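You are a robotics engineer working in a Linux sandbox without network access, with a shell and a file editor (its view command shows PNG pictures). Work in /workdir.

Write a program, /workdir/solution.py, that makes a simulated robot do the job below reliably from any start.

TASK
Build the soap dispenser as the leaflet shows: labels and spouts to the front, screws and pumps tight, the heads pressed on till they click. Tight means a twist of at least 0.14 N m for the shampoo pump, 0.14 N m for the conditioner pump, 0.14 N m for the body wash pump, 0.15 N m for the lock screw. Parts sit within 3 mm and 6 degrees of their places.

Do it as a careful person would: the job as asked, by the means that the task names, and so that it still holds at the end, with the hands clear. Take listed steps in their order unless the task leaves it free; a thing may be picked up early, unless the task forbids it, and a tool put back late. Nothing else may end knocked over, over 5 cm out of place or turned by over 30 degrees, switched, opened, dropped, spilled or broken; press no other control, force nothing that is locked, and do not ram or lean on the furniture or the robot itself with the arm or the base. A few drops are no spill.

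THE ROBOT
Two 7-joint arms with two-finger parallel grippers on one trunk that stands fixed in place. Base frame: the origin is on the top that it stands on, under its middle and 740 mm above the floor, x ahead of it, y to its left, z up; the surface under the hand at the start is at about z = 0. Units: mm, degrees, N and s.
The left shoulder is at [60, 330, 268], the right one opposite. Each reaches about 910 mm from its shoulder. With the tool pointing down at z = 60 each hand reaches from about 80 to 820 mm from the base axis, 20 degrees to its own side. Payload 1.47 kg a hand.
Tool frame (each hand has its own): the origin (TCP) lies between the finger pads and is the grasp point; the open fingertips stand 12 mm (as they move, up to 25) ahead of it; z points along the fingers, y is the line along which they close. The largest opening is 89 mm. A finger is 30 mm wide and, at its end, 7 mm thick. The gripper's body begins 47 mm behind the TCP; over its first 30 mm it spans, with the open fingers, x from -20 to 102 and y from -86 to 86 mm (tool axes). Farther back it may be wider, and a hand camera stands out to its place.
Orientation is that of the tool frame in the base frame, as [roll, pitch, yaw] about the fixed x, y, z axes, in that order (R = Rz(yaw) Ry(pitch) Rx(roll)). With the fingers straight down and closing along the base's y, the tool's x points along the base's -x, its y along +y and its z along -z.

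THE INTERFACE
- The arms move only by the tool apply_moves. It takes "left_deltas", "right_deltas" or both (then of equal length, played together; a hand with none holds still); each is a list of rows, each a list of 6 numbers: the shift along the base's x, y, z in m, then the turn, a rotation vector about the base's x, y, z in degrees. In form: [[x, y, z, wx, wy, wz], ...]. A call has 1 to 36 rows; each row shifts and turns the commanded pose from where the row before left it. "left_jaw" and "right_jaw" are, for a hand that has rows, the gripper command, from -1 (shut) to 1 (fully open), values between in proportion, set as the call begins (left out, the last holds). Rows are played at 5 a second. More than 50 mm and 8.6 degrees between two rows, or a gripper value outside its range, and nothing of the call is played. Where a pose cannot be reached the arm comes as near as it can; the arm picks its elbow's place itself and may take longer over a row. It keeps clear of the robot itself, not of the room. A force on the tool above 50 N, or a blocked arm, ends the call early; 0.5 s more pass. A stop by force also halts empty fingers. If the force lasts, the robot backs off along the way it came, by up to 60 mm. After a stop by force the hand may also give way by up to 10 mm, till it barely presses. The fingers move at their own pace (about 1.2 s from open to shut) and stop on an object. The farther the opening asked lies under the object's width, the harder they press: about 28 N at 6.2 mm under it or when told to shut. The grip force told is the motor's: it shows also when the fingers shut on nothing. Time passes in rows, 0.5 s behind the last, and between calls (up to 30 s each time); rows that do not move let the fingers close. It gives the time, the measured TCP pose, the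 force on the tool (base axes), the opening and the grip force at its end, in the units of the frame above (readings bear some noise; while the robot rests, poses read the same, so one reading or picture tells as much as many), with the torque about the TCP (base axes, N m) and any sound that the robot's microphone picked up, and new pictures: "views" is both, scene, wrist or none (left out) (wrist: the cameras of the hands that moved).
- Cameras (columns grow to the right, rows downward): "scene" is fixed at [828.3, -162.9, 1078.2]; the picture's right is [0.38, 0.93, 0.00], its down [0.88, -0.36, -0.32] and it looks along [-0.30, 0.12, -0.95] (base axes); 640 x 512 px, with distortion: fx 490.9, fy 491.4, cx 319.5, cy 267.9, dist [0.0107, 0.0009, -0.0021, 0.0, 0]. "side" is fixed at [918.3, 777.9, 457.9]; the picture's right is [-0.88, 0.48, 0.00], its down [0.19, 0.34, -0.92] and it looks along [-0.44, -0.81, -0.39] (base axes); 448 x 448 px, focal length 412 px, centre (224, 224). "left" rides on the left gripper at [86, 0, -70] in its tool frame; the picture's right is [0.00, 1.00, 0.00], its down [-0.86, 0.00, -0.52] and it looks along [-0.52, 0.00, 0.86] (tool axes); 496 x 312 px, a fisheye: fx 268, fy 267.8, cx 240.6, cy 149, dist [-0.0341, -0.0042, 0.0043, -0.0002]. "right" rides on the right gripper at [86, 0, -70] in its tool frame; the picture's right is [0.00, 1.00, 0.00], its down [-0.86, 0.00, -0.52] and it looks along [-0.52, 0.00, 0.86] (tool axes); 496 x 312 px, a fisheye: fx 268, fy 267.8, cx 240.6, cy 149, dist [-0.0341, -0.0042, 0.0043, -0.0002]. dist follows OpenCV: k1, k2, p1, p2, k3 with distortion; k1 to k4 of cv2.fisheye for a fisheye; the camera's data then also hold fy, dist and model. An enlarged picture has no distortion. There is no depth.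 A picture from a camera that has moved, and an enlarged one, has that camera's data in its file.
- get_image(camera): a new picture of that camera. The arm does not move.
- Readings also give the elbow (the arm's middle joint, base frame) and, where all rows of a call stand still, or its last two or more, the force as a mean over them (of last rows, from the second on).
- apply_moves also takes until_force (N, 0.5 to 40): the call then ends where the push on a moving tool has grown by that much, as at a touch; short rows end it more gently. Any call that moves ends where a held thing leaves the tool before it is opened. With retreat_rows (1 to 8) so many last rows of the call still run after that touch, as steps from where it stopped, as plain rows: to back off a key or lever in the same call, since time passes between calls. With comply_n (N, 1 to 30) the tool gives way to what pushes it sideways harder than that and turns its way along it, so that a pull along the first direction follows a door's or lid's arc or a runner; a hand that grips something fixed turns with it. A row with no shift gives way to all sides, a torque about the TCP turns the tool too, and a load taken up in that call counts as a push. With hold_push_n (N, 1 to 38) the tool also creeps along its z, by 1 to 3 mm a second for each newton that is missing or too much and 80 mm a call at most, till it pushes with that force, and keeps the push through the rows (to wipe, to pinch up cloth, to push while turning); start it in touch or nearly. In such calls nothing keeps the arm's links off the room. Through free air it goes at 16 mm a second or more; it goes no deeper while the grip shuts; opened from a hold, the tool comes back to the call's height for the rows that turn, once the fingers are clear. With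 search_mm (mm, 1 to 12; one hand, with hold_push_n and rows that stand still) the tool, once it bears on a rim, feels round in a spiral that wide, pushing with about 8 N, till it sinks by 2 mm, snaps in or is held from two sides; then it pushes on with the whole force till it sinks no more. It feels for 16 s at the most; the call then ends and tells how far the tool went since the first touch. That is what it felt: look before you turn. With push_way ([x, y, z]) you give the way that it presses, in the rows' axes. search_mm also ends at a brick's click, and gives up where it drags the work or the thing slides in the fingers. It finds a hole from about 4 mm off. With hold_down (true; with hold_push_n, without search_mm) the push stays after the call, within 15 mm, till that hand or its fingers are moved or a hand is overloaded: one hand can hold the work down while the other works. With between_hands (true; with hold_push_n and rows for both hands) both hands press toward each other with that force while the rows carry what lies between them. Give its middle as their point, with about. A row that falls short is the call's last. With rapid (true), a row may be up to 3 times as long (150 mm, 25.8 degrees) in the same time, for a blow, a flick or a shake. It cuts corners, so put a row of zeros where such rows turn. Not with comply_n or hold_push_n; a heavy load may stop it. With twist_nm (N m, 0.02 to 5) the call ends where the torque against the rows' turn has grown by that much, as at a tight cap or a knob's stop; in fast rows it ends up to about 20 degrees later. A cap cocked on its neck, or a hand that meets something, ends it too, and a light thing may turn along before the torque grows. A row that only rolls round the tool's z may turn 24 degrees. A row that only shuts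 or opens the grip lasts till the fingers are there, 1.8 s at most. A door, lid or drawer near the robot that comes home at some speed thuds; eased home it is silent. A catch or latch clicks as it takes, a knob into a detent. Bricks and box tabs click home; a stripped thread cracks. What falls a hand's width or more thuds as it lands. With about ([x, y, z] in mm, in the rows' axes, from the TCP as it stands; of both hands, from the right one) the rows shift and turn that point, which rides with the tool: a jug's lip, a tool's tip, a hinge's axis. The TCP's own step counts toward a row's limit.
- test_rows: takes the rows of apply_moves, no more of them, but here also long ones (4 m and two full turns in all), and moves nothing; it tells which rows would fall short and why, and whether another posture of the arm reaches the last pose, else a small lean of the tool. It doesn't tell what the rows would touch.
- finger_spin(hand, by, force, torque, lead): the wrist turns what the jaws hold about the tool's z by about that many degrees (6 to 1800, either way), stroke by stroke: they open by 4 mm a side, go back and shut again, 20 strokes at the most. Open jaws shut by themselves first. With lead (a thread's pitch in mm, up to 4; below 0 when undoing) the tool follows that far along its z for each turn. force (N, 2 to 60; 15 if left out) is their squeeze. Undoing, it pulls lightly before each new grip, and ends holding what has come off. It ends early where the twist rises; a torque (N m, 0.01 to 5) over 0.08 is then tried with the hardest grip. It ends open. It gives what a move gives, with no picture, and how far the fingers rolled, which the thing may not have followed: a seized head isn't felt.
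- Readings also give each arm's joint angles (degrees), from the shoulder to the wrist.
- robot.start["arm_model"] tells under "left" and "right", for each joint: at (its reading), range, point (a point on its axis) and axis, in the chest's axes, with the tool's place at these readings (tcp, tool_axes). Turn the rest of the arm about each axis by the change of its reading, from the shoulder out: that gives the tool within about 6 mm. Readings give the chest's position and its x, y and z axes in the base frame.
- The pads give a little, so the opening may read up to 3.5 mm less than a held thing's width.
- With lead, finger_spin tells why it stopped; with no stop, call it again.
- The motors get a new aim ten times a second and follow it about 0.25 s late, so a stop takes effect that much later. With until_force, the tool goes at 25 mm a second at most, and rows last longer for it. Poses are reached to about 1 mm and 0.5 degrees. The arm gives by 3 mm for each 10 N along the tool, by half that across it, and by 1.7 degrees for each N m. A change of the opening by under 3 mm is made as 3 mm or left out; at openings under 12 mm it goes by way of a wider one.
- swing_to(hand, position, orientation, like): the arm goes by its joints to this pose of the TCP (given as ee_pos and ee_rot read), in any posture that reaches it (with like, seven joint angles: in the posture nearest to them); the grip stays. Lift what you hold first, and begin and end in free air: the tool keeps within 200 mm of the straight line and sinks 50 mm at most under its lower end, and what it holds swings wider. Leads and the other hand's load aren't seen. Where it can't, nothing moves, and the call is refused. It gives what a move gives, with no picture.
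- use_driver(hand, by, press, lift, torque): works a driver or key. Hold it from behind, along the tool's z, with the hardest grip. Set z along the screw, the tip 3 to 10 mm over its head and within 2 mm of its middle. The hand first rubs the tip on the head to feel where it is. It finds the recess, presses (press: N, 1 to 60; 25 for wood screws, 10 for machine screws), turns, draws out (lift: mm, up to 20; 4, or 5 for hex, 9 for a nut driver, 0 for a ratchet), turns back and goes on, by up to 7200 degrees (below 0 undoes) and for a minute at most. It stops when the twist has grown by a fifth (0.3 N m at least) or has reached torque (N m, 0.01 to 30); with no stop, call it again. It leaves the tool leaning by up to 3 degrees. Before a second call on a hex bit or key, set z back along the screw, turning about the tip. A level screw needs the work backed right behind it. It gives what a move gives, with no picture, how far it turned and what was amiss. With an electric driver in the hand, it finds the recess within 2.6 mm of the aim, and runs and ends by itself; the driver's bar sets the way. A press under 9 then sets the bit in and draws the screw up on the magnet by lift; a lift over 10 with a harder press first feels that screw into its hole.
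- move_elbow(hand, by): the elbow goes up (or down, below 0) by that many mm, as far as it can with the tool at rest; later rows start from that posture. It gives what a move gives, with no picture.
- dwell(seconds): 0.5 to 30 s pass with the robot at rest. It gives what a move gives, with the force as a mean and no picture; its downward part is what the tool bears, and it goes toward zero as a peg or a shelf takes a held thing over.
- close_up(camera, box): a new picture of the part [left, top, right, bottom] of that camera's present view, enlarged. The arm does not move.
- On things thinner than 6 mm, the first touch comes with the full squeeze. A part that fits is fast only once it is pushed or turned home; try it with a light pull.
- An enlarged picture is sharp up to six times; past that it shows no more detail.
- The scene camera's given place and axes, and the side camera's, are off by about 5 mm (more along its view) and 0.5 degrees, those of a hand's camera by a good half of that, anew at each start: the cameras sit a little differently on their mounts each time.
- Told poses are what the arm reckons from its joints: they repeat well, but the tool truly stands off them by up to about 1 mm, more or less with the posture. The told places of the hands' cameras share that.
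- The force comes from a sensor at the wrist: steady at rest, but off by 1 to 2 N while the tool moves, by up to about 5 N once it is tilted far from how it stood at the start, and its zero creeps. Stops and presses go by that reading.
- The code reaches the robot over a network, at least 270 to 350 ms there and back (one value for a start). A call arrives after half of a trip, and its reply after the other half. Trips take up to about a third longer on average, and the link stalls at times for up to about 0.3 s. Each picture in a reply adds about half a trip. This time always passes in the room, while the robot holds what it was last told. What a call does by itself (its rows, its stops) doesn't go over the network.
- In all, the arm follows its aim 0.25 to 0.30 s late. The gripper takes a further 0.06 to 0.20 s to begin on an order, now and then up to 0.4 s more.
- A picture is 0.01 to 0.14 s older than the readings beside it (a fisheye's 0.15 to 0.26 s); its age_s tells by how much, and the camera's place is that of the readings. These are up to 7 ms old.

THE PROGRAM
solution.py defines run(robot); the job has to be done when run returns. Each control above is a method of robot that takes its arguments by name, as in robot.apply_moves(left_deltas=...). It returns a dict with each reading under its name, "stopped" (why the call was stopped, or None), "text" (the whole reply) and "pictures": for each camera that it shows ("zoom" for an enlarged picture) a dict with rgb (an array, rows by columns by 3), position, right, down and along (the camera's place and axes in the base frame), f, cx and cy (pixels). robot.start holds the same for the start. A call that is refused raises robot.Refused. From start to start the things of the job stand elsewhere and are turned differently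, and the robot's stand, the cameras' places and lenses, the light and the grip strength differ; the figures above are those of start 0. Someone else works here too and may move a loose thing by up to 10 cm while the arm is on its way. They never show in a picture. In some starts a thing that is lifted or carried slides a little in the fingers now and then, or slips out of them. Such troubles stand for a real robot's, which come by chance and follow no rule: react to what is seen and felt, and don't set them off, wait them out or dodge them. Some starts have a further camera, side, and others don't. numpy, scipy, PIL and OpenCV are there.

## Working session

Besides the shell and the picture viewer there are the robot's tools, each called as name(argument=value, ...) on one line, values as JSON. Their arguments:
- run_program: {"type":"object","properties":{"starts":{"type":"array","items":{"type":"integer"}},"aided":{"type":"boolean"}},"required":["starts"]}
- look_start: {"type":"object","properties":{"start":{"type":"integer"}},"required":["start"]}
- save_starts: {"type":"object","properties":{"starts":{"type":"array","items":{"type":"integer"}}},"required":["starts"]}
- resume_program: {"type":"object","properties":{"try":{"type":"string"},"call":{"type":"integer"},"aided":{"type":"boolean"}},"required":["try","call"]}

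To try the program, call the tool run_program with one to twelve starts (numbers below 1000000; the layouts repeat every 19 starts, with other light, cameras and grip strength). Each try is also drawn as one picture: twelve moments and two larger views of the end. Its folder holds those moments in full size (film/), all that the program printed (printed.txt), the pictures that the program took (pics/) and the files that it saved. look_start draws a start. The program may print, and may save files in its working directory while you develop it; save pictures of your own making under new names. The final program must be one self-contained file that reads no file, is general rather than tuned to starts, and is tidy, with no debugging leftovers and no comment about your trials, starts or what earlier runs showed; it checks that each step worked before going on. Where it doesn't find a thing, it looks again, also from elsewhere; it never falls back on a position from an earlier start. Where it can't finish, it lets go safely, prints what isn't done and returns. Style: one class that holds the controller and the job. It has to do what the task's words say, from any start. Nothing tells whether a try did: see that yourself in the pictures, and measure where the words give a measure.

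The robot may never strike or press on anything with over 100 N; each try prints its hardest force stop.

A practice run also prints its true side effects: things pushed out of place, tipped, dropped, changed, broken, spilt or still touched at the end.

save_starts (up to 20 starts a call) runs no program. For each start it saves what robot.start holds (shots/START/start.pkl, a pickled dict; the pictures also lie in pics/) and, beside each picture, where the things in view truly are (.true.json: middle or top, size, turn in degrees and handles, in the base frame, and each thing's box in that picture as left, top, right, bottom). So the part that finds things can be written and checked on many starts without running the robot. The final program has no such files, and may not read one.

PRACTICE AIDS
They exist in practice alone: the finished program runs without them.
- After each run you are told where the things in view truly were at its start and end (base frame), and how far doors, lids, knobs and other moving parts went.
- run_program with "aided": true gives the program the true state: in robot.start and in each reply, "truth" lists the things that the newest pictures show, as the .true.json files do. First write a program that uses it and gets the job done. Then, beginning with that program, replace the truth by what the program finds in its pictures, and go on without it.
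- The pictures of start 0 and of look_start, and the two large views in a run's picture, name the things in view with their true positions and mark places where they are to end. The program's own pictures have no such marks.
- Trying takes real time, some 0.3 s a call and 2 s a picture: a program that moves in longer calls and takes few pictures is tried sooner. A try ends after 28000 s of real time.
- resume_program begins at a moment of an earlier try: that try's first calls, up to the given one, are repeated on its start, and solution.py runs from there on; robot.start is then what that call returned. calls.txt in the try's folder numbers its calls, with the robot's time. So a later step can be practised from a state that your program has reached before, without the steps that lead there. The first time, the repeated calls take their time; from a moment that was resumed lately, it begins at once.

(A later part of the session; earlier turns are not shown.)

```bash
cd /workdir; sed -n 1,480p src/e_robot.py
```

```text
# ---------------------------------------------------------------- the controller and the job

ATTEMPTS, ROUNDS = 3, 3  # tries of a step in a row, and how often it comes up
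CRUISE = 140.0            # the hands cross the table above the tallest loose part
SURE, CLEAR = 0.45, 0.68  # the agreement at which a fit counts, and at which one view is enough
TIGHT, FIRM = 0.24, 0.175  # the twist that screws and pumps get, and the least that will do, N m
DOWN = [0, 0, -1]

# Heights in the stand's frame: a screw's tip and a pump's foot as they meet the thread, and tight.
SCREW_SET, SCREW_TIGHT = 109.5, 103.0
PUMP_SET, PUMP_TIGHT = 27.0, 18.5
SOCKET = 10.0  # how deep a stem goes into its head

# Places to try round a seat, the likeliest first: a camera tells less along its view (x) than across.
PECKS = sorted(((i + j / 2, 0.87 * j, 0) for i, j in product(range(-5, 6), repeat=2)),
               key=lambda spot: math.hypot(spot[0] + 0.2, 1.6 * spot[1]))[:23]

# Grip: the part's pose in the tool's frame. It came from origin and goes to place: a pose in the
# frame of the target that it is mounted on or, with no target, a pose at which it is set aside.
Load = namedtuple("Load", "hand name grip width origin target place")

# The steps of one stage may be done in any order.
Step = namedtuple("Step", "stage what part action")


class Failed(Exception):
    """A step did not work."""


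class Stuck(Failed):
    """A step did not work, though all things are where they are known to be."""


class Builder:
    def __init__(self, robot):
        self.robot = robot
        self.state = robot.start
        self.lenses = robot.start["pictures"]
        self.mounts = {camera: np.eye(4) for camera in ("scene", *SIDES)}
        self.tools = {hand: self.reading(hand) for hand in SIDES}  # steadier than single readings
        self.tint = None
        self.places = {}   # the pose of every known thing that is not in a hand or on the stand
        self.mounted = {}  # the poses of the mounted parts in the stand's frame
        self.load = None
        self.clicked = False

    # ---- moving

    def call(self, control, **arguments):
        reply = getattr(self.robot, control)(**arguments)
        if "left_ee_pos" in reply:
            self.state = reply
        self.clicked |= bool(re.search("snap|click", str(reply.get("heard"))))
        return reply

    def reading(self, hand):
        pose = shift(*self.state[f"{hand}_ee_pos"])
        pose[:3, :3] = Rotation.from_euler("xyz", self.state[f"{hand}_ee_rot"], degrees=True).as_matrix()
        return pose

    def gap(self, hand):
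        return self.state[f"{hand}_finger_gap"]

    def play(self, hand, rows, opening=None, **options):
        """Plays rows (mm and degrees) in as many calls as it takes; tells whether all were played."""
        aim = self.tools[hand]
        for row in rows:
            aim = shift(*(aim[:3, 3] + row[:3])) @ turn(*row[3:]) @ shift(*-aim[:3, 3]) @ aim
        rows = (np.array(rows) / [1000, 1000, 1000, 1, 1, 1]).tolist()
        if opening is not None:
            options[f"{hand}_jaw"] = float(np.clip(opening / 44.5 - 1, -1, 1))
        for first in range(0, len(rows), 36):
            stopped = self.call("apply_moves", **{f"{hand}_deltas": rows[first:first + 36]}, **options)["stopped"]
            if stopped:
                break
        self.tools[hand] = self.reading(hand) if stopped or differ(aim, self.reading(hand), 1.8, 0.8) else aim
        if self.load and opening is None and not self.grips(self.load.hand, self.load.width):
            name, near = self.load.name, apart(self.held()[1], self.destination()) < 20
            self.places[name], self.load = self.destination() if near else self.load.origin, None
            raise Failed(f"the {name} slipped out of the fingers")
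        return not stopped

    def grips(self, hand, width):
        return abs(self.gap(hand) - width) <= (2 if width < 8 else 4)

    def move(self, hand, *poses, step=40.0, rate=8.4, rest=2, **options):
        """Goes through the poses in straight lines and rests."""
        rows, start = [], self.tools[hand]
        for pose in poses:
            way = pose[:3, 3] - start[:3, 3]
            twist = Rotation.from_matrix(pose[:3, :3] @ start[:3, :3].T).as_rotvec(degrees=True)
            count = max(1, math.ceil(max(np.linalg.norm(way) / step, np.linalg.norm(twist) / rate)))
            rows += [np.append(way, twist) / count] * count
            start = pose
        return self.play(hand, rows + [np.zeros(6)] * rest, **options)

    def reach(self, hand, *poses, **options):
        """Goes through free air to the last of the poses, and makes sure that it got there."""
        for way in (poses, poses[-1:]):
            if not self.move(hand, *way, **options):
                raise Failed(f"the {hand} hand was stopped: {self.state['stopped']}")
            if not differ(self.tools[hand], poses[-1], 1, 0.5):
                return
        raise Failed(f"the {hand} hand does not reach {poses[-1][:3, 3].round()}")

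    def rise(self, hand, height, step=12.0, **options):
        return self.move(hand, shift(z=height) @ self.tools[hand], step=step, rest=0, **options)

    def lower(self, hand, goal, force=4.0, step=1.5, beyond=2.0):
        """Goes down to a pose and a little farther, till it touches; gives how far above it that was."""
        self.move(hand, shift(z=-beyond) @ goal, step=step, rest=1, until_force=force)
        return self.reading(hand)[2, 3] - goal[2, 3]

    def peck(self, hand, goal, spot, lift):
        """Goes up a little and down again to a spot beside the goal; gives how far above it that touched."""
        aim, height = shift(*apply(turn(z=tool_yaw(goal)), spot)) @ goal, self.tools[hand][2, 3] + lift
        self.move(hand, shift(z=lift) @ self.tools[hand], shift(z=height - aim[2, 3]) @ aim, step=3, rest=1)
        return self.lower(hand, aim, 3, step=1.0)

    def press(self, hand, force):
        self.move(hand, shift(z=-34) @ self.tools[hand], step=1.2, until_force=force)
        self.note("click", force, self.state.get("heard"))

    def jaws(self, hand, opening):
        self.play(hand, np.zeros((3, 6)), opening)

    def travel(self, hand, goal, opening=None, stay_high=False):
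        """Goes to a pose over everything in the way, with the other arm aside."""
        for other in SIDES:
            if other != hand and differ(self.tools[other], self.berth(other), 30, 20):
                self.park(other)
        self.cross(hand, goal, opening, stay_high)

    def berth(self, hand):
        return shift(330, 540 * SIDES[hand], 330) @ downward(38 * SIDES[hand])

    def park(self, hand):
        if differ(self.tools[hand], self.berth(hand), 30, 20):
            self.cross(hand, self.berth(hand), stay_high=True)

    def cross(self, hand, goal, opening=None, stay_high=False):
        """Goes up, over and down to a pose, turning the way that suits the wrist."""
        self.raise_elbow(hand)
        start = self.tools[hand]
        wound = SIDES[hand] * self.state[f"{hand}_joint angles"][6]
        wound += wrap(wrist_turn(hand, start) - wound)
        spin = wrist_turn(hand, goal) - wound + wrap(bearing(hand, goal) - bearing(hand, start))
        lean = Rotation.from_matrix(start[:3, :3].T @ (turn(z=-spin) @ goal)[:3, :3]).as_rotvec(degrees=True)
        count = max(1, math.ceil(max(apart(start, goal) / 39, (abs(spin) + np.linalg.norm(lean)) / 8.2)))
        poses = []
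        for share in np.linspace(0, 1, count + 1):
            pose = turn(z=share * spin) @ start @ turn(*(share * lean))
            pose[:3, 3] = start[:3, 3] + share * (goal[:3, 3] - start[:3, 3])
            poses.append(pose)
        needs = self.safe_heights(hand, poses, opening, CRUISE if apart(start, goal) > 90 else 0)
        for pose, need in zip(poses, np.minimum(np.maximum.accumulate(needs), np.maximum.accumulate(needs[::-1])[::-1])):
            pose[2, 3] = need
        self.reach(hand, *poses, *([] if stay_high else [goal]), step=48, opening=opening)

    def raise_elbow(self, hand):
        """Keeps the elbow over the arm's line, or the shoulder would wind itself up."""
        aside = apply(turn(z=-bearing(hand, self.tools[hand])), self.state[f"{hand}_elbow"] - shoulder(hand))[1]
        if abs(aside) > 85:
            self.call("move_elbow", hand=hand, by=100)
            self.tools[hand] = self.reading(hand)

    def safe_heights(self, hand, poses, opening, lowest):
        """For each pose the TCP's height at which the hand and its load pass over the things nearby."""
        local = [surface(gripper(round(gap))) for gap in (self.gap(hand), opening) if gap is not None]
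        margin = 15
        if self.load and self.load.hand == hand:
            local, margin = [*local, apply(self.load.grip, surface(model_of(self.load.name)))], 30
        near, broad = (relief(self.obstacles(), by) for by in (25, 60))
        heights = []
        for pose in poses:
            points = apply(pose, np.vstack(local))
            heights.append(pose[2, 3] + max(0, margin - headroom(near, points).min(), lowest - points[:, 2].min(),
                                            60 - headroom(broad, arm_line(hand, pose)).min()))
        return np.array(heights)

    # ---- what is where

    def pose_of(self, name):
        return self.places["stand"] @ self.mounted[name] if name in self.mounted else self.places[name]

    def world(self, *without):
        """The known things outside the hands as models and poses."""
        return [(model_of(name), self.pose_of(name)) for name in (*self.places, *self.mounted) if name not in without]

    def looks(self, name):
        """The model that a thing is fitted by, and what it stands for: the stand goes with its large parts."""
        parts = [part for part in self.mounted if name == "stand" and kind_of(part) in ("flask", "yoke")]
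        model = model_of(name)
        for part in parts:
            x, y, z = self.mounted[part][:3, 3].round(1)
            model += tuple(solid._replace(x=solid.x + x, y=solid.y + y, low=solid.low + z, high=solid.high + z)
                           for solid in model_of(part))
        return model, [name, *parts]

    def on_tray(self, point):
        return any((np.abs(apply(inv(self.places[tray]), point)[:2]) < (137, 132)).all()
                   for tray in TRAYS if tray in self.places)

    def obstacles(self, without=None):
        """The known things, and the room behind and beside the trays, which the hands leave alone."""
        things = self.world(without)
        if all(tray in self.places for tray in TRAYS):
            (back, _), (right, left) = self.area(*TRAYS, margin=25)
            behind = tuple(Solid(28, left - right, 1, 0, 40 * k, 14 - 28 * k, (left + right) / 2) for k in range(1, 8))
            beside = tuple(Solid(500, 200, 1, 0, 120, 100, y) for y in (right - 105, left + 105))
            things.append((behind + beside, shift(back)))
        return things

    def area(self, *names, margin):
        """The bounds in x and in y of some things."""
        points = np.vstack([apply(self.pose_of(name), surface(model_of(name))) for name in names])
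        return tuple(zip(points.min(0)[:2] - margin, points.max(0)[:2] + margin))

    def nearer_hand(self, pose):
        return "left" if pose[1, 3] > 0 else "right"

    # ---- seeing

    def look(self, camera, *things, margin):
        """A view that shows the things (models and poses) and a margin round them as large as it can."""
        points = np.vstack([apply(pose, surface(grown(model, margin))) for model, pose in things])
        lens = self.lenses[camera]
        told = self.tools[camera] @ CAMERA if camera in SIDES else camera_pose(lens)
        pixels = project(lens, points, told @ self.mounts[camera])
        size = np.array(lens["rgb"].shape[1::-1])
        low, high = np.clip(pixels.min(0), 0, size), np.clip(pixels.max(0), 0, size)
        if camera in SIDES and (high - low).max() > size[1]:
            picture = self.call("get_image", camera=camera)["pictures"][camera]
        else:
            half = np.maximum((high - low) / 2, size[0] / 12)
            middle = np.clip((low + high) / 2, half, size - half)
            box = [int(round(value)) for value in (*(middle - half), *(middle + half))]
            picture = self.call("close_up", camera=camera, box=box)["pictures"]["zoom"]
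            picture = shrunk(picture, np.linalg.norm(points.mean(0) - told[:3, 3]) / picture["f"] / 0.12)
        if camera not in SIDES:
            return make_view(picture, self.mounts[camera])
        self.tools[camera] = camera_pose(picture) @ inv(CAMERA)
        hand = grown(gripper(round(self.gap(camera)))[:-2], 1.2)
        return make_view(picture, self.mounts[camera], [(hand, self.tools[camera])])

    def look_from(self, hand, yaw, ahead, height, model, pose, margin):
        """A view of a thing from the side toward yaw, with the tool so far that way and so high."""
        points = apply(pose, surface(model))
        middle = (points.min(0) + points.max(0)) / 2
        arm = apply(flat(*middle, yaw), [ahead, 0, 0])[:2] - shoulder(hand)[:2]
        place = shoulder(hand)[:2] + arm * min(1, 655 / np.linalg.norm(arm))
        self.travel(hand, shift(*place, height) @ downward(yaw), stay_high=True)
        return self.look(hand, (model, pose), margin=margin)

    def overview(self):
        """The table as the scene camera sees it with both arms aside, in three enlarged views."""
        for hand in SIDES:
            self.park(hand)
        return [self.look("scene", ((Solid(420, 400, 1, 0, 100),), shift(510, y)), margin=0) for y in (-340, 0, 340)]

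    def scout(self, area):
        """An area of the table as the hand cameras see it from high above."""
        (back, front), (right, left) = area
        views = []
        for y in np.linspace(right + 90, left - 90, math.ceil((left - right) / 240)):
            pose = shift((back + front) / 2, y)
            views.append(self.look_from(self.nearer_hand(pose), 0, 90, 290, RIM, pose, 100))
        return views

    def find(self, views, name, part, area):
        """The best place for a thing in the views, and how well they bear it out."""
        model, fits = self.looks(name)[0], []
        if name in TRAYS:
            frames = [frame for each in search(views, part, area, self.tint, 3) for frame in turned(each, 90)]
        elif upright(part.posture):
            frames = search(views, part, area, self.tint, 7)
        else:
            frames = [each for each in search(views, part, area, self.tint, 25)
                      if any(in_sight(view, apply(each, [[0, 0, part.level]]), self.world(name))[0] for view in views)]
            frames = [frame for each in frames[:5] or [shift()] for frame in turned(each, 180)]
        frames = [flat(*frame[:2, 3], part.floor * self.on_tray(frame[:3, 3]), yaw_of(frame)) for frame in frames]
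        if name in self.places and upright(self.places[name]) == upright(part.posture):
            frames.append(self.places[name] @ inv(part.posture))
        for frame in frames:
            if name in FIXTURES:
                pose, score = fit(views, model, frame, (4, 4, 9, 0, 0, 1.5), step=2.0)
                pose = flat(*pose[:2, 3], 0, yaw_of(pose))
            elif upright(part.posture):
                pose, score = fit(views, model, frame, (4.5, 4.5, 0, 0, 0, 4 * bool(part.period)), step=1.5)
            else:
                pose, score = fit(views, model, frame @ part.posture, (6, 6, 0, 0, 6, 5), step=1.5, pivot=frame)
            if part.colour:
                score *= min(1, colour_share(views, part, pose, self.tint) / 0.3)
            fits.append((pose, score * self.vacant(name, pose)))
        self.note("find", name, fits)
        return best_of(fits)

    def vacant(self, name, pose):
        """Whether no other thing of its like is known to lie at this pose."""
        like = FIXTURES if name in FIXTURES else ("stand", "yoke", "grid", "pan")
        return name not in like or all(apart(self.places[other], pose) > (150 if name in FIXTURES else 30)
                                       for other in like if other != name and other in self.places)

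    def locate(self, views, name):
        """Finds a thing in the views, first on the trays; tells whether it did."""
        searches = [] if name in FIXTURES else [(PARTS[name], self.area(*TRAYS, margin=0))]
        searches += [(parts[name], TABLE) for parts in (PARTS, FALLEN) if name in parts]
        pose, score = None, 0
        for part, area in searches:
            if score < CLEAR and (found := self.find(views, name, part, area))[1] > score + 0.04:
                pose, score = found
        if score > SURE:
            self.places[name] = pose
        return score > SURE

    def seek(self, views, name):
        """Finds a thing in the views or else with the hand cameras."""
        if not self.locate(views, name) and not self.locate(self.scout(((330, 690), (-540, 540))), name):
            raise Failed(f"the {name} is not to be found")

    def survey(self):
        """Finds everything but the screws, and how the cameras sit."""
        views = self.overview()
        for name in FIXTURES:
            self.seek(views, name)
        self.calibrate("scene", FIXTURES, [views], 9)
        rough, self.tint = self.places["stand"], table_tint(views, self.places["stand"])
        for hand in SIDES:
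            stand = self.places["stand"]
            close = [self.look_from(hand, bearing(hand, stand) + spin, 40, height, STAND, stand, 10)
                     for spin, height in ((-115, 175), (-40, 215), (40, 165), (115, 190))]
            self.places["stand"] = fit(close, STAND, stand, (24, 24, 0, 0, 0, 3), step=3.0)[0]
            self.calibrate(hand, ["stand"], [[view] for view in close], 8)
        correction = self.places["stand"] @ inv(rough)
        for view in views:
            view["pose"] = correction @ view["pose"]
        self.mounts["scene"] = inv(views[0]["told"]) @ views[0]["pose"]
        for name in TRAYS:
            self.places[name] = correction @ self.places[name]
        for name in PARTS:
            if name not in FIXTURES:
                self.seek(views, name)

    def calibrate(self, camera, names, groups, span):
        """Finds how a camera sits from things on the table; each group of views is from one place."""
        for spans, step in (((span, span, span, 0, 0, 1), 2.0), ((1, 1, 1, 0, 0, 0.5), 1.0)):
            sightings = []
            for name in names:
                model, seen = model_of(name), []
                for views in groups:
                    pose = fit(views, model, self.places[name], spans, step=step)[0]
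                    view = max(views, key=lambda each: len(visible_edges(each, model, pose, 8.0)[0]))
                    seen.append((view, refine(views, model, pose, pose, (2, 2, 2, 1, 1, 1))))
                sightings.append((model, seen))
            self.mounts[camera], poses = calibrate(sightings)
            self.places.update(zip(names, poses))
            for view in sum(groups, []):
                view["pose"] = view["told"] @ self.mounts[camera]
        scores = [agreement(views, STAND, self.places["stand"]) for views in groups]
        self.note("calibrated", camera, self.mounts[camera], self.places["stand"], scores)
        if min(scores) < SURE:
            raise Failed(f"the {camera} camera does not show the stand where it was")

    def note(self, *arguments):
        pass

    def find_screws(self):
        """Finds the screws that are not yet mounted, standing or lying."""
        for name in SCREWS:
            self.places.pop(name, None)
        missing, found = [name for name in SCREWS if name not in self.mounted], []
        block = apply(self.places["pump tray"], [*BLOCK, 17])
        for views, area in ((self.overview, self.area("pump tray", margin=60)), (self.overview, TABLE),
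                            (lambda: self.scout(self.area("pump tray", margin=0)), self.area("pump tray", margin=60))):
            for spot in dark_spots(views(), area, block, self.world(), self.tint)[:5]:
                if all(apart(shift(*spot), pose @ shift(z=12)) > 15 for pose in found):
                    pose, score = self.inspect(spot)
                    if score > SURE:
                        found.append(pose)
                    self.places.update(zip(missing, sorted(found, key=lean_of)))
                    if len(found) == len(missing):
                        return
        raise Failed("a screw is not to be found")

    def inspect(self, spot):
        """The pose of a screw on the floor near a spot as seen from two sides, and how well it is borne out."""
        spot = shift(*spot[:2], TRAY_FLOOR * self.on_tray(spot))
        hand = self.nearer_hand(shift(y=100) @ spot)
        views = [self.look_from(hand, bearing(hand, spot) + spin, 10, 75, (rod(60, 0, 26),), spot, 4) for spin in (-60, 60)]
        if apart(spot, self.places["pump tray"]) < 170:
            self.measure(views, "pump tray", (4, 4, 0, 0, 0, 0.3))
        pose, score = fit_screw(views, spot, self.world())
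        self.note("inspect", pose, score)
        return pose, score

    def view_round(self, name, pose):
        """A part's pose near this one as seen from two sides, and how well it is borne out."""
        model, others, is_round = model_of(name), self.world(name), HANDLING[kind_of(name)].period == 30
        if upright(pose):
            pivot = flat(*apply(pose, [0, 0, model[-1].high]), yaw_of(pose))
            tilt, spin, slack, starts = 3, 5 * (not is_round), 4, [pose]
        else:
            pivot = flat(*apply(pose @ inv(LYING[kind_of(name)]), [0, 0, 20]), heading(pose[:, 2]))
            tilt, spin, slack, starts = 6, 5, 4 * (not is_round), [pose]
            if not is_round:  # a flask may lie on an edge, or the other way round
                starts = [pose @ shift(z=52.7) @ turn(x=flip) @ turn(z=roll) @ shift(z=-52.7)
                          for flip in (0, 180) for roll in (0, -12, 12)]
        hand, top = self.nearer_hand(pivot), apply(pose, surface(model))[:, 2].max()
        views = [self.look_from(hand, bearing(hand, pivot) + side, 35, top + 75, model, pose, 20) for side in (-55, 55)]
        poses = [fit(views, model, start, (12, 12, 12, 0, tilt, spin), others, 2.0, pivot)[0] for start in starts]
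        poses = [refine(views, model, each, pivot, (2, 2, 2, slack, 4, spin), others) for each in poses]
        return best_of((each, agreement(views, model, each, others)) for each in poses)

    def examine(self, name):
        """Measures a part from two sides, in case it is higher, lower or more aslant than was thought."""
        pose = self.places[name]
        if name in SCREWS and pose[2, 3] < 50:
            pose, score = self.inspect(apply(self.places.pop(name), [0, 0, 12]))
        else:
            pose, score = self.view_round(name, pose)
            self.note("examined", name, pose, score)
            if lean_of(pose) < 1.5:
                pose = flat(*pose[:3, 3], yaw_of(pose))
        if score < SURE:
            raise Failed(f"the {name} is not where it should be")
        self.places[name] = pose

    def face_front(self, name):
        """Turns a flask's known pose so that its front is the side with the label."""
        hand = self.nearer_hand(self.places[name])
        *faces, last = sorted(turned(self.places[name], 90), key=lambda pose: pose[0, 1])
        for pose in faces:
            view = self.look_from(hand, yaw_of(pose) - 90, 45, 185, FLASK, pose, 10)
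            pose, score = fit([view], FLASK, pose, (8, 8, 0, 0, 0, 4), self.world(name))
            if score < SURE:
                raise Failed(f"the {name} is not where it was")
            if shows_label(view, pose):
                break
        else:
            pose = last
        self.places[name] = pose

    def measure(self, views, name, spans):
        """Corrects a thing's known pose if the views show it near there; tells how well they do."""
        model, names = self.looks(name)
        others = self.world(*names) + ([self.held()] if self.load else [])
        pose, score = fit(views, model, self.pose_of(name), spans, others, max(1.0, max(spans[:3]) / 7))
        if score > SURE and name in self.mounted:
            self.mounted[name] = inv(self.places["stand"]) @ pose
        elif score > SURE:
            self.places[name] = pose
        return score

    def expect(self, views, name, spans):
        if self.measure(views, name, spans) < SURE:
            raise Failed(f"the {name} is not where it should be")

    def check_load(self, view, widely):
        """Measures how the held part sits in the fingers, where it may have slid."""
        hand, name, grip, width = self.load[:4]
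        model, pose, others = model_of(name), self.tools[hand] @ grip, self.world()
        pads = self.tools[hand] @ shift(z=fingertip(width) - 5)
        if kind_of(name) == "head":  # it may turn between the pads
            pose = fit([view], model, pose, (0.5, 0.5, 0, 0, 0, 25), others)[0]
        snug = (1.0, 0.5, 0.15, 0.4, 0.6, 0.5)
        pose, score = fit([view], model, pose, snug, others, pivot=pads)
        steps = [(0, 0, z, 0, tilt, 0) for z in (0, 12, 24) for tilt in (0, -12, 12)] if widely else [np.zeros(6)]
        slid, better = best_of(fit([view], model, stepped(pose, pads, step), (7, 0.4, 6, 0.3, 6, 0.3), others, 1.2, pads)
                               for step in steps)
        if better > max(score + 0.08, SURE) and differ(pose, slid, 1.5, 2.5):
            self.note("slid", name, inv(pose) @ slid, score, better)
            pose, score = slid, better
        # Most parts sit in the fingers just as they were measured before, unless they clearly moved.
        moved = np.linalg.norm(apply(pose - self.tools[hand] @ grip, surface(model)), axis=1).max()
        self.note("moved", round(moved, 1))
        if score > SURE and (moved > 2.8 or name in SCREWS):
            self.load = self.load._replace(grip=inv(self.tools[hand]) @ pose)
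```

```bash
cd /workdir; sed -n 480,950p src/e_robot.py
```

```text
    # ---- planning

    def reliefs(self, without=None):
        return [relief(self.obstacles(without), margin) for margin in (0.4, 3.5, 55)]

    def strains(self, name, options, poses, reliefs):
        """For each hand and hold, the least strain with the part at one of the poses, and that pose."""
        rise = min(HANDLING[kind_of(name)].depth, 109 if kind_of(name) == "pump" else 21) + 35
        table = np.array([[strain(hand, pose @ hold.pose, hold.opening, rise, reliefs) for pose in poses]
                          for hand, hold in options])
        return table.min(1), [poses[index] for index in table.argmin(1)]

    def ease(self, name, pose, reliefs):
        """The least strain with which a part at this pose can be gripped."""
        options = [(hand, hold) for hand in SIDES for hold in holds(kind_of(name))]
        return self.strains(name, options, turned(pose, HANDLING[kind_of(name)].period), reliefs)[0].min()

    def hemmed_in(self, name):
        return name in self.places and self.ease(name, self.places[name], self.reliefs(name)) == np.inf

    def spare_places(self, name):
        """Poses on free floor in and between the trays at which a part may be set aside; each with its equals."""
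        kind, near, places = kind_of(name), relief(self.world(name), 22), []
        period = HANDLING[kind].period
        for x, y in product(*(np.arange(low, high, 38) for low, high in self.area(*TRAYS, margin=-35))):
            spot = shift(x, y, TRAY_FLOOR * self.on_tray((x, y, 0)))
            postures = [turned(pose, period) for pose in turned(spot, 30)[:period // 30] if kind != "pump"]
            if not upright(self.places[name]) or name in SCREWS:
                postures += [[pose @ LYING[kind]] for pose in turned(spot, 30)]
            places += [poses for poses in postures
                       if ground(near, apply(poses[0], surface(model_of(name)))).max() <= spot[2, 3] + 1]
        return places

    def plan(self, name, seats):
        """How to carry a part to one of its equal seats, setting it aside to grip it anew if need be.

        Gives the hand, the hold, the part's pose for it, where to carry it, and whether that is aside.
        """
        kind, reliefs = kind_of(name), self.reliefs(name)
        options = [(hand, hold) for hand in SIDES for hold in holds(kind)]
        takes, starts = self.strains(name, options, turned(self.places[name], HANDLING[kind].period), reliefs)
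        costs, goals = self.strains(name, options, seats, reliefs)
        extras = np.array([hold.cost for _, hold in options])
        costs, aside = costs + extras, np.zeros(len(options), bool)
        if kind == "flask":  # only a standing one shows its label
            costs[[lean_of(hold.pose) < 150 for _, hold in options]] = np.inf
        if (takes + costs).min() == np.inf and takes.min() < np.inf:
            useful = np.flatnonzero((takes + extras <= np.sort(takes + extras)[:10].max()) & (takes < np.inf)
                                    | (costs < np.inf) | (extras < 0.5))
            options, starts, goals = ([each[index] for index in useful] for each in (options, starts, goals))
            takes, extras, costs, aside = (each[useful] for each in (takes, extras, costs, aside))
            spare = [self.strains(name, options, poses, reliefs) for poses in self.spare_places(name)]
            table = np.array([strains + apart(poses[0], self.places[name]) / 800 for strains, poses in spare])
            table = table.reshape(-1, len(options))
            for _ in range(2):
                via = table + (table + costs).min(1, keepdims=True) + extras + 20
                for index in np.flatnonzero(via.min(0, initial=np.inf) < costs):
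                    place = via[:, index].argmin()
                    costs[index], goals[index], aside[index] = via[place, index], spare[place][1][index], True
        best = np.argmin(takes + costs)
        self.note("plan", name, options[best], takes[best], costs[best], starts[best], goals[best], aside[best])
        if takes[best] + costs[best] == np.inf:
            raise Failed(f"there is no way to grip the {name}")
        hand, hold = options[best]
        if strain(hand, starts[best] @ hold.pose, opening_for(hold.width), 35, reliefs) < takes[best] + 0.3:
            hold = hold._replace(opening=opening_for(hold.width))
        return hand, hold, starts[best], goals[best], aside[best]

    # ---- taking and placing

    def approach(self, name, seats, span):
        """Brings the hand that suits over a part and measures it within span; gives the score and the plan."""
        hand, hold, pose, goal, aside = self.plan(name, seats)
        self.places[name], model, tool = pose, model_of(name), pose @ hold.pose
        over = apply(pose, surface(model))[:, 2].max() + 25 - apply(tool, surface(gripper(hold.opening)))[:, 2].min()
        self.travel(hand, shift(z=over) @ tool, hold.opening)
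        spin = 0 if HANDLING[kind_of(name)].period == 30 and upright(pose) else 5
        score = self.measure([self.look(hand, (model, pose), margin=11)], name, (span, span, 0, 0, 0, spin))
        return score, (hand, hold, over, goal, aside)

    def take(self, name, target, seat):
        """Picks a part up so that it can go to its seat, a pose in the target's frame."""
        frame = self.pose_of(target)
        seats = turned(frame @ seat, HANDLING[kind_of(name)].period)
        stray = not upright(self.places[name]) or name in SCREWS and self.places[name][2, 3] < 50
        score, plan = (0, None) if stray else self.approach(name, seats, 8)
        if score < CLEAR:
            self.examine(name)
            plan = self.approach(name, seats, 1.5)[1]
        hand, hold, over, goal, aside = plan
        tool = self.places[name] @ hold.pose
        self.reach(hand, shift(z=over - 3) @ tool, shift(z=over - 18) @ tool, step=15, rest=0)
        if self.lower(hand, shift(z=3) @ tool, 6, step=5, beyond=0) > 3 or self.lower(hand, tool, 3, 1, beyond=0) > 2.5:
            raise Failed(f"the fingers met something over the {name}")
        self.jaws(hand, 0)
        if not self.grips(hand, hold.width):
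            raise Failed(f"the fingers did not close on the {name}")
        origin = self.places.pop(name)
        self.load = Load(hand, name, inv(self.tools[hand]) @ origin, hold.width, origin,
                         *((None, goal) if aside else (target, inv(frame) @ goal)))
        if not self.rise(hand, 20, step=5, until_force=7):
            self.move(hand, tool, step=2)
            self.places[name] = origin
            self.let_go()
            raise Failed(f"the {name} does not come free")
        if HANDLING[kind_of(name)].depth > 30:
            self.rise(hand, HANDLING[kind_of(name)].depth - 10)

    def shove(self, name):
        """Pushes a lying screw with one finger, sideways or back, to where it can be gripped."""
        reliefs, pose, hand = self.reliefs(name), self.places[name], self.nearer_hand(self.places["pump tray"])
        options = [(np.inf, None, None, None, None)]
        for spin, distance in product(range(0, 181, 15), (15, 30, 45)):
            frame = flat(*(pose @ inv(LYING["screw"]))[:3, 3], yaw_of(self.places["pump tray"]) + spin)
            if ground(reliefs[0], apply(frame, [[x, 0, 0] for x in range(distance + 5)])).max() > frame[2, 3] + 1:
                continue
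            rear = apply(inv(frame) @ pose, surface(SCREW))[:, 0].min() - 5
            ways = []
            for gap, side, way, pitch, roll in product((14, 28), (-1, 1), (-1, 1), (0, 15, 30), (0, 15)):
                finger = turn(x=-roll * side) @ grasp((0, -side * (gap + 7) / 2, 0), 90 - 90 * way, -way * pitch, gap, way * CORNER)
                start, end = (frame @ shift(rear + x, 0, 8.4) @ finger for x in (-3, distance))
                ways.append((sum(strain(hand, tool, gap, 30, reliefs) for tool in (start, end)), gap, start, end))
            cost, *way = min(ways, key=lambda each: each[0])
            push = shift(*distance * frame[:3, 0])
            if cost < np.inf:
                options.append((cost + min(self.ease(name, push @ pose, reliefs), 20) - distance / 30, *way, push))
        cost, gap, start, end, push = min(options, key=lambda option: option[0])
        self.note("shove", cost, hand, gap, start, end)
        if cost == np.inf:
            raise Failed(f"there is no way to free the {name}")
        self.travel(hand, shift(z=35) @ start, gap)
        if self.lower(hand, start, 3, step=3, beyond=0) < 3:
            self.move(hand, shift(z=self.tools[hand][2, 3] - start[2, 3]) @ end, step=3, until_force=8)
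        self.rise(hand, 30)
        self.places[name] = push @ pose
        self.examine(name)

    def tool_for(self, pose):
        """The tool's pose that brings the held part to this pose."""
        return pose @ inv(self.load.grip)

    def held(self):
        return model_of(self.load.name), self.tools[self.load.hand] @ self.load.grip

    def destination(self):
        return self.pose_of(self.load.target) @ self.load.place if self.load.target else self.load.place

    def let_go(self):
        """Opens the hand that holds a part and takes it up; tells which hand that is."""
        hand, width, self.load = self.load.hand, self.load.width, None
        self.jaws(hand, opening_for(width))
        self.rise(hand, 45)
        return hand

    def set_down(self, place):
        """Stands or lays the held part on a free place."""
        hand, name = self.load[:2]
        self.travel(hand, self.tool_for(shift(z=40) @ place))
        self.check_load(self.look(hand, self.held(), margin=15), widely=True)
        self.reach(hand, self.tool_for(shift(z=8) @ place), step=10, rest=0)
        if self.lower(hand, self.tool_for(place), 2.5, step=1.0, beyond=4) > 3:
            raise Failed(f"the {name} met something as it was set down")
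        self.places[name] = place
        self.let_go()

    def align(self, depth):
        """Brings the held part close over its seat; gives the tool's pose for that seat."""
        hand, target = self.load.hand, self.load.target
        self.travel(hand, self.tool_for(shift(z=depth + 35) @ self.destination()))
        view = self.look(hand, self.held(), (STAND, self.places["stand"]), margin=12)
        self.check_load(view, widely=True)
        self.expect([view], "stand", (6, 6, 0, 0, 0, 2))
        goal = self.tool_for(self.destination())
        self.reach(hand, shift(z=depth + 30) @ goal, shift(z=depth + 14) @ goal, step=10, rest=0)
        if self.lower(hand, shift(z=min(depth + 4, 26)) @ goal, step=5, beyond=0) > 4:
            raise Stuck(f"the {self.load.name} met something over its place")
        view = self.look(hand, self.held(), (model_of(self.load.name), self.destination()), margin=14)
        self.check_load(view, widely=False)
        self.measure([view], target, (1.5, 1.5, 0, 0, 0, 0.5 if target == "stand" else 0))
        return self.tool_for(self.destination())

    def peck_in(self, goal, within):
        """Lowers the held part till the tool is this near its goal, trying round about where it catches."""
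        centre, spots, catch = np.zeros(3), list(PECKS), -np.inf
        while spots:
            spot = centre + 0.9 * np.array(spots.pop(0))
            short = self.peck(self.load.hand, goal, spot, 1.8 * (catch > 0))
            self.note("short", self.load.name, spot[:2], round(short, 1))
            if short < within:
                return True
            if short < catch - 3:  # through one hole and on the rim of the next
                centre, spots = spot, PECKS[1:]
            catch = short if catch < 0 else min(catch, short)
        return False

    def rub_in(self, goal, within):
        """Lowers the held part till the tool is this near its goal, feeling round under a push where it catches."""
        hand, depth = self.load.hand, HANDLING[kind_of(self.load.name)].depth
        for spin in (0, -1, 1):
            aim = self.tool_for(goal @ self.load.grip @ turn(z=spin))
            self.move(hand, shift(z=depth + 3) @ aim, step=3, rest=1)
            if self.lower(hand, aim, 3, step=1.0) > within:
                self.play(hand, np.zeros((3, 6)), hold_push_n=8, search_mm=3, push_way=DOWN)
            self.note("short", self.load.name, np.array([spin, 0.0]), round(self.reading(hand)[2, 3] - goal[2, 3], 1))
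            if self.reading(hand)[2, 3] - goal[2, 3] < within:
                return True
            self.rise(hand, 8, step=3)
        return False

    def slip_on(self, goal, drop):
        """Feels how high a held head stands beside its socket, then for where it drops lower than that."""
        rim = self.peck(self.load.hand, goal, (0, 5.5, 0), 0)
        self.note("rim", round(rim, 1))
        self.rise(self.load.hand, 3, step=3)
        return self.peck_in(goal, rim - drop)

    def draw_in(self, push, force, hinge, tilt):
        """Draws the held part against a side of its seat and tilts it about a hinge in its own frame."""
        hand = self.load.hand
        self.move(hand, shift(*push) @ self.tools[hand], step=1.0, until_force=force)
        level = stepped(self.tools[hand], self.held()[1] @ hinge, (0, 0, 0, *tilt))
        return any(self.move(hand, level, rate=2, until_force=4) for _ in range(2))

    def tip_in(self, goal, within):
        """Dips one edge or corner of the held part into its seat, draws it against the sides and lays it flat."""
        hand, name, grip, width = self.load[:4]
        (angle, edge, way, slope, end), reliefs = TIPPING[name], self.reliefs()
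        rim = goal @ grip @ shift(z=HANDLING[name].depth)
        lengthwise, crosswise = rim[:3, 0], rim[:3, 1]

        def tipped(side, along, height):
            return self.tool_for(rim @ shift(end + along - slope, side * (edge + 4 * way), height)
                                 @ turn(x=-side * angle) @ turn(y=slope) @ shift(-end, -side * edge))

        def effort(side):
            tool = tipped(side, 0, 4)
            return (min(strain(hand, tool, round(width), 5, reliefs), 50)
                    + np.linalg.norm(arm_line(hand, tool)[0] - shoulder(hand)) / 200)

        side = min((-1, 1), key=effort)
        corner = shift(end, side * edge)
        for along, past in ((0, 2.7), (-1.3, 3.3), (1.3, 3.3), (-2.6, 4), (2.6, 4), (0, 4.5)):
            self.move(hand, tipped(side, along, 4), step=3)
            short = self.lower(hand, tipped(side, along, -4.5), 3, step=1.0, beyond=0)
            self.note("dipped", name, side, along, round(short, 1))
            inside = short < 2.3
            if inside and slope:
                inside = self.draw_in((slope + past - along) * lengthwise, 2.5, corner, (0, -slope, 0))
                along = (self.held()[1] - rim)[:3, 3] @ lengthwise - 0.5
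            if inside and self.draw_in(-side * way * (4 + past) * crosswise, 8, corner, (side * angle, 0, 0)):
                short = self.lower(hand, shift(*along * lengthwise) @ goal, 5)
                self.note("short", name, np.array([along, 0.0]), round(short, 1))
                if short < within:
                    return True
            self.rise(hand, rim[2, 3] + 3 - apply(self.held()[1], surface(model_of(name)))[:, 2].min(), step=3)
        return False

    def insert(self, depth):
        """Brings the held part into its seat, which it enters by this depth."""
        kind = kind_of(self.load.name)
        way_in = {"grid": self.tip_in, "yoke": self.tip_in, "flask": self.rub_in, "head": self.slip_on}.get(kind, self.peck_in)
        if not way_in(self.align(depth), HANDLING[kind].within):
            raise Stuck(f"the {self.load.name} does not go into its place")

    def fetch(self, name, target, seat):
        """Gets a part into a hand in a grip that takes it to its seat."""
        for _ in range(5):
            if not self.load:
                if kind_of(name) == "flask" and upright(self.places[name]):
                    self.face_front(name)
                self.take(name, target, seat)
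            if self.load.target:
                return
            self.set_down(self.load.place)
        raise Failed(f"the {name} does not come into the right grip")

    def release(self):
        """Leaves the held part in its seat; tells which hand held it."""
        self.mounted[self.load.name] = inv(self.places["stand"]) @ self.destination()
        return self.let_go()

    def confirm(self, hand, name):
        """Makes sure that a part sits in its seat."""
        seat, kind = self.mounted[name], kind_of(name)
        view = self.look(hand, (model_of(name), self.pose_of(name)), margin=10)
        score = self.measure([view], name, (3, 3, 2, 0, 0, 0 if HANDLING[kind].period == 30 else 20 if kind == "head" else 3))
        self.note("seated", name, round(score, 2), inv(seat) @ self.mounted[name])
        if score < SURE + 0.1:
            self.places[name] = self.places["stand"] @ self.mounted.pop(name)
            self.examine(name)
            if differ(self.places[name], self.places["stand"] @ seat, 4.5, 6):
                raise Stuck(f"the {name} does not sit in its place")
            del self.places[name]
        self.mounted[name] = seat

    # ---- the steps

    def mount(self, name, seat, target="stand"):
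        """Puts a part into its seat, a pose in the target's frame."""
        self.fetch(name, target, seat)
        self.insert(HANDLING[kind_of(name)].depth)
        self.confirm(self.release(), name)

    def set_screw(self, name):
        """Puts a screw into the free post that is farther from the screws' tray."""
        if not self.load and name not in self.places:
            self.find_screws()
        seats = [shift(side * POST_X, 0, SCREW_SET - POST_TOP) for side in (-1, 1)]
        seat = max((seat for seat in seats if all(apart(self.mounted["yoke"] @ seat, self.mounted[screw]) > 20
                                                  for screw in SCREWS if screw in self.mounted)),
                   key=lambda seat: apart(self.pose_of("yoke") @ seat, shift(*shoulder(self.nearer_hand(self.places["pump tray"])))))
        if not upright(self.load.origin if self.load else self.places[name]):
            for _ in range(3):
                if self.hemmed_in(name):
                    self.shove(name)
            self.fetch(name, "yoke", shift(z=7) @ seat)
            self.insert(4.5)
            self.places[name] = self.pose_of("yoke") @ seat
            hand = self.let_go()
            self.expect([self.look(hand, (SCREW, self.places[name]), margin=12)], name, (2, 2, 7, 0, 0, 0))
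        self.mount(name, seat, "yoke")

    def tighten(self, name, lead, tight):
        """Turns a screw or a pump with the fingers till its foot is down at this height and it resists."""
        hold = min(holds(kind_of(name)), key=lambda each: each.pose[2, 2])
        pose, reliefs, twist = self.pose_of(name), self.reliefs(name), 0
        hand = min(SIDES, key=lambda side: strain(side, flat(*pose[:3, 3], bearing(side, pose)) @ hold.pose,
                                                  hold.opening, 30, reliefs))
        for force in (15, *[60] * 7):
            self.mounted[name] = flat(*self.mounted[name][:3, 3], bearing(hand, pose) - yaw_of(self.places["stand"]))
            self.travel(hand, shift(z=45) @ self.pose_of(name) @ hold.pose, hold.opening)
            self.expect([self.look(hand, (STAND, self.places["stand"]), margin=10)], "stand", (6, 6, 0, 0, 0, 3))
            self.expect([self.look(hand, (model_of(name)[1:], self.pose_of(name)), margin=12)], name, (0.5, 0.5, 6, 0, 0, 0))
            left = self.mounted[name][2, 3] - tight
            self.note("left", name, round(left, 1), twist)
            if twist >= FIRM and left < 3:
                self.mounted[name][2, 3] = tight
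                return
            tool = shift(z=max(-left, 0)) @ self.pose_of(name) @ hold.pose
            self.reach(hand, shift(z=40) @ tool, shift(z=30) @ tool, rest=0)
            if self.lower(hand, tool, step=4, beyond=0) > 3:
                raise Failed(f"the fingers met something over the {name}")
            follow = float(np.clip(left / 3, 0.1, lead))
            stopped = self.call("finger_spin", hand=hand, by=1150, lead=follow, force=force, torque=TIGHT)["stopped"] or ""
            reached = re.search(r"about ([\d.]+) N m", stopped)
            twist = float(reached[1]) if reached else TIGHT * ("torque asked" in stopped)
            self.tools[hand] = self.reading(hand)
            self.mounted[name][2, 3] = max(tight, self.mounted[name][2, 3] + self.tools[hand][2, 3] - tool[2, 3])
            self.jaws(hand, hold.opening)
            self.rise(hand, 45)
        raise Stuck(f"the {name} does not turn tight")

    def fit_pump(self, colour):
        """Screws a pump into its flask."""
        name = f"{colour} pump"
        if name not in self.mounted:
            self.mount(name, shift(z=PUMP_SET - PLATE), f"{colour} flask")
        self.tighten(name, 3.0, PUMP_TIGHT)

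    def press_head(self, colour):
        """Presses a head on its pump with the spout to the front, if need be with the shut fingertips."""
        name, pump = f"{colour} head", f"{colour} pump"
        self.mounted[pump] = shift(*self.mounted[pump][:3, 3])
        self.fetch(name, pump, flat(0, 0, STEM_TOP - SOCKET, -90))
        self.clicked = False
        self.insert(SOCKET)
        self.press(self.load.hand, 18)
        hand = self.release()
        for force in (28, 35, 40):
            if not self.clicked:
                self.jaws(hand, 0)
                tips = apply(self.tools[hand], [0, 0, fingertip(0)])
                over = shift(*apply(self.pose_of(name), [0, 0, 18 + SOCKET]) - tips) @ self.tools[hand]
                self.reach(hand, shift(z=10) @ over, over, step=10)
                self.press(hand, force)
                self.move(hand, shift(z=25) @ over, step=10, rest=0)
        self.confirm(hand, name)
        if not self.clicked:
            self.places[name] = self.places["stand"] @ self.mounted.pop(name)
            raise Stuck(f"the {name} does not click")

    def steps(self):
        """The steps in the leaflet's order."""
        yield Step(1, "finding the parts", None, self.survey)
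        yield Step(2, "the drip pan", "pan", partial(self.mount, "pan", shift(0, PAN_Y, PLATE)))
        yield Step(3, "the drip grid", "grid", partial(self.mount, "grid", shift(0, PAN_Y, PLATE + PAN_FLOOR)))
        for k, colour in enumerate(COLOURS):
            pocket = shift((k - 1) * POCKET_PITCH, POCKET_Y, PLATE)
            yield Step(4, f"the {colour} flask", f"{colour} flask", partial(self.mount, f"{colour} flask", pocket))
        yield Step(5, "the yoke", "yoke", partial(self.mount, "yoke", shift(0, POCKET_Y, POST_TOP)))
        for screw in SCREWS:
            yield Step(6.1, f"the {screw}", screw, partial(self.set_screw, screw))
        for screw in SCREWS:
            yield Step(6.2, f"tightening the {screw}", screw, partial(self.tighten, screw, 1.0, SCREW_TIGHT))
        for colour in COLOURS:
            yield Step(7, f"the {colour} pump", f"{colour} pump", partial(self.fit_pump, colour))
        for colour in COLOURS:
            yield Step(8, f"the {colour} head", f"{colour} head", partial(self.press_head, colour))

    def withdraw(self):
        """Takes the hands up from whatever they were at."""
        for hand in SIDES:
            self.tools[hand] = self.reading(hand)
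            if not (self.load and self.load.hand == hand) and self.state[f"{hand}_gripper_force"] > 5:
                self.jaws(hand, opening_for(self.gap(hand)))
            if self.tools[hand][2, 3] < 260:
                self.rise(hand, 25, step=5)

    def recover(self, needed):
        """Looks over the table anew for all that is loose, and above all for the part that is needed."""
        views = self.overview()
        for name in PARTS:
            if name in self.places and name != needed:
                self.locate(views, name)
        if needed in SCREWS:
            self.places.pop(needed, None)
        elif needed not in self.mounted and not self.load:
            self.seek(views, needed)

    def attempt(self, step, lost):
        """Does a step, trying again where it goes wrong; tells whether it is done."""
        for attempt in range(ATTEMPTS):
            try:
                if attempt:
                    self.withdraw()
                if lost and step.part:
                    self.recover(step.part)
                step.action()
                return True
            except (Failed, self.robot.Refused) as failure:
                print(f"{step.what}: {failure}")
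                self.note("FAILED", step.what, failure)
                lost = not isinstance(failure, Stuck)
        return False

    def clear(self):
        """Puts back what a hand still holds, and takes the hands aside."""
        try:
            self.withdraw()
            if self.load:
                self.set_down(self.load.origin)
            for hand in SIDES:
                self.park(hand)
        except (Failed, self.robot.Refused) as failure:
            print(f"clearing the hands: {failure}")

    def build(self):
        steps, failures = list(self.steps()), Counter()
        while steps:
            step = min((step for step in steps if step.stage == steps[0].stage),
                       key=lambda step: (failures[step.what], self.hemmed_in(step.part)))
            if failures[step.what] == ROUNDS:
                break
            if self.attempt(step, lost=failures[step.what] > 0):
                steps.remove(step)
                continue
            failures[step.what] += 1
            self.clear()
            if self.load:
                break
        self.clear()
        print("Not done: " + ", ".join(step.what for step in steps) if steps else "The dispenser is built.")


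def run(robot):
    Builder(robot).build()
```

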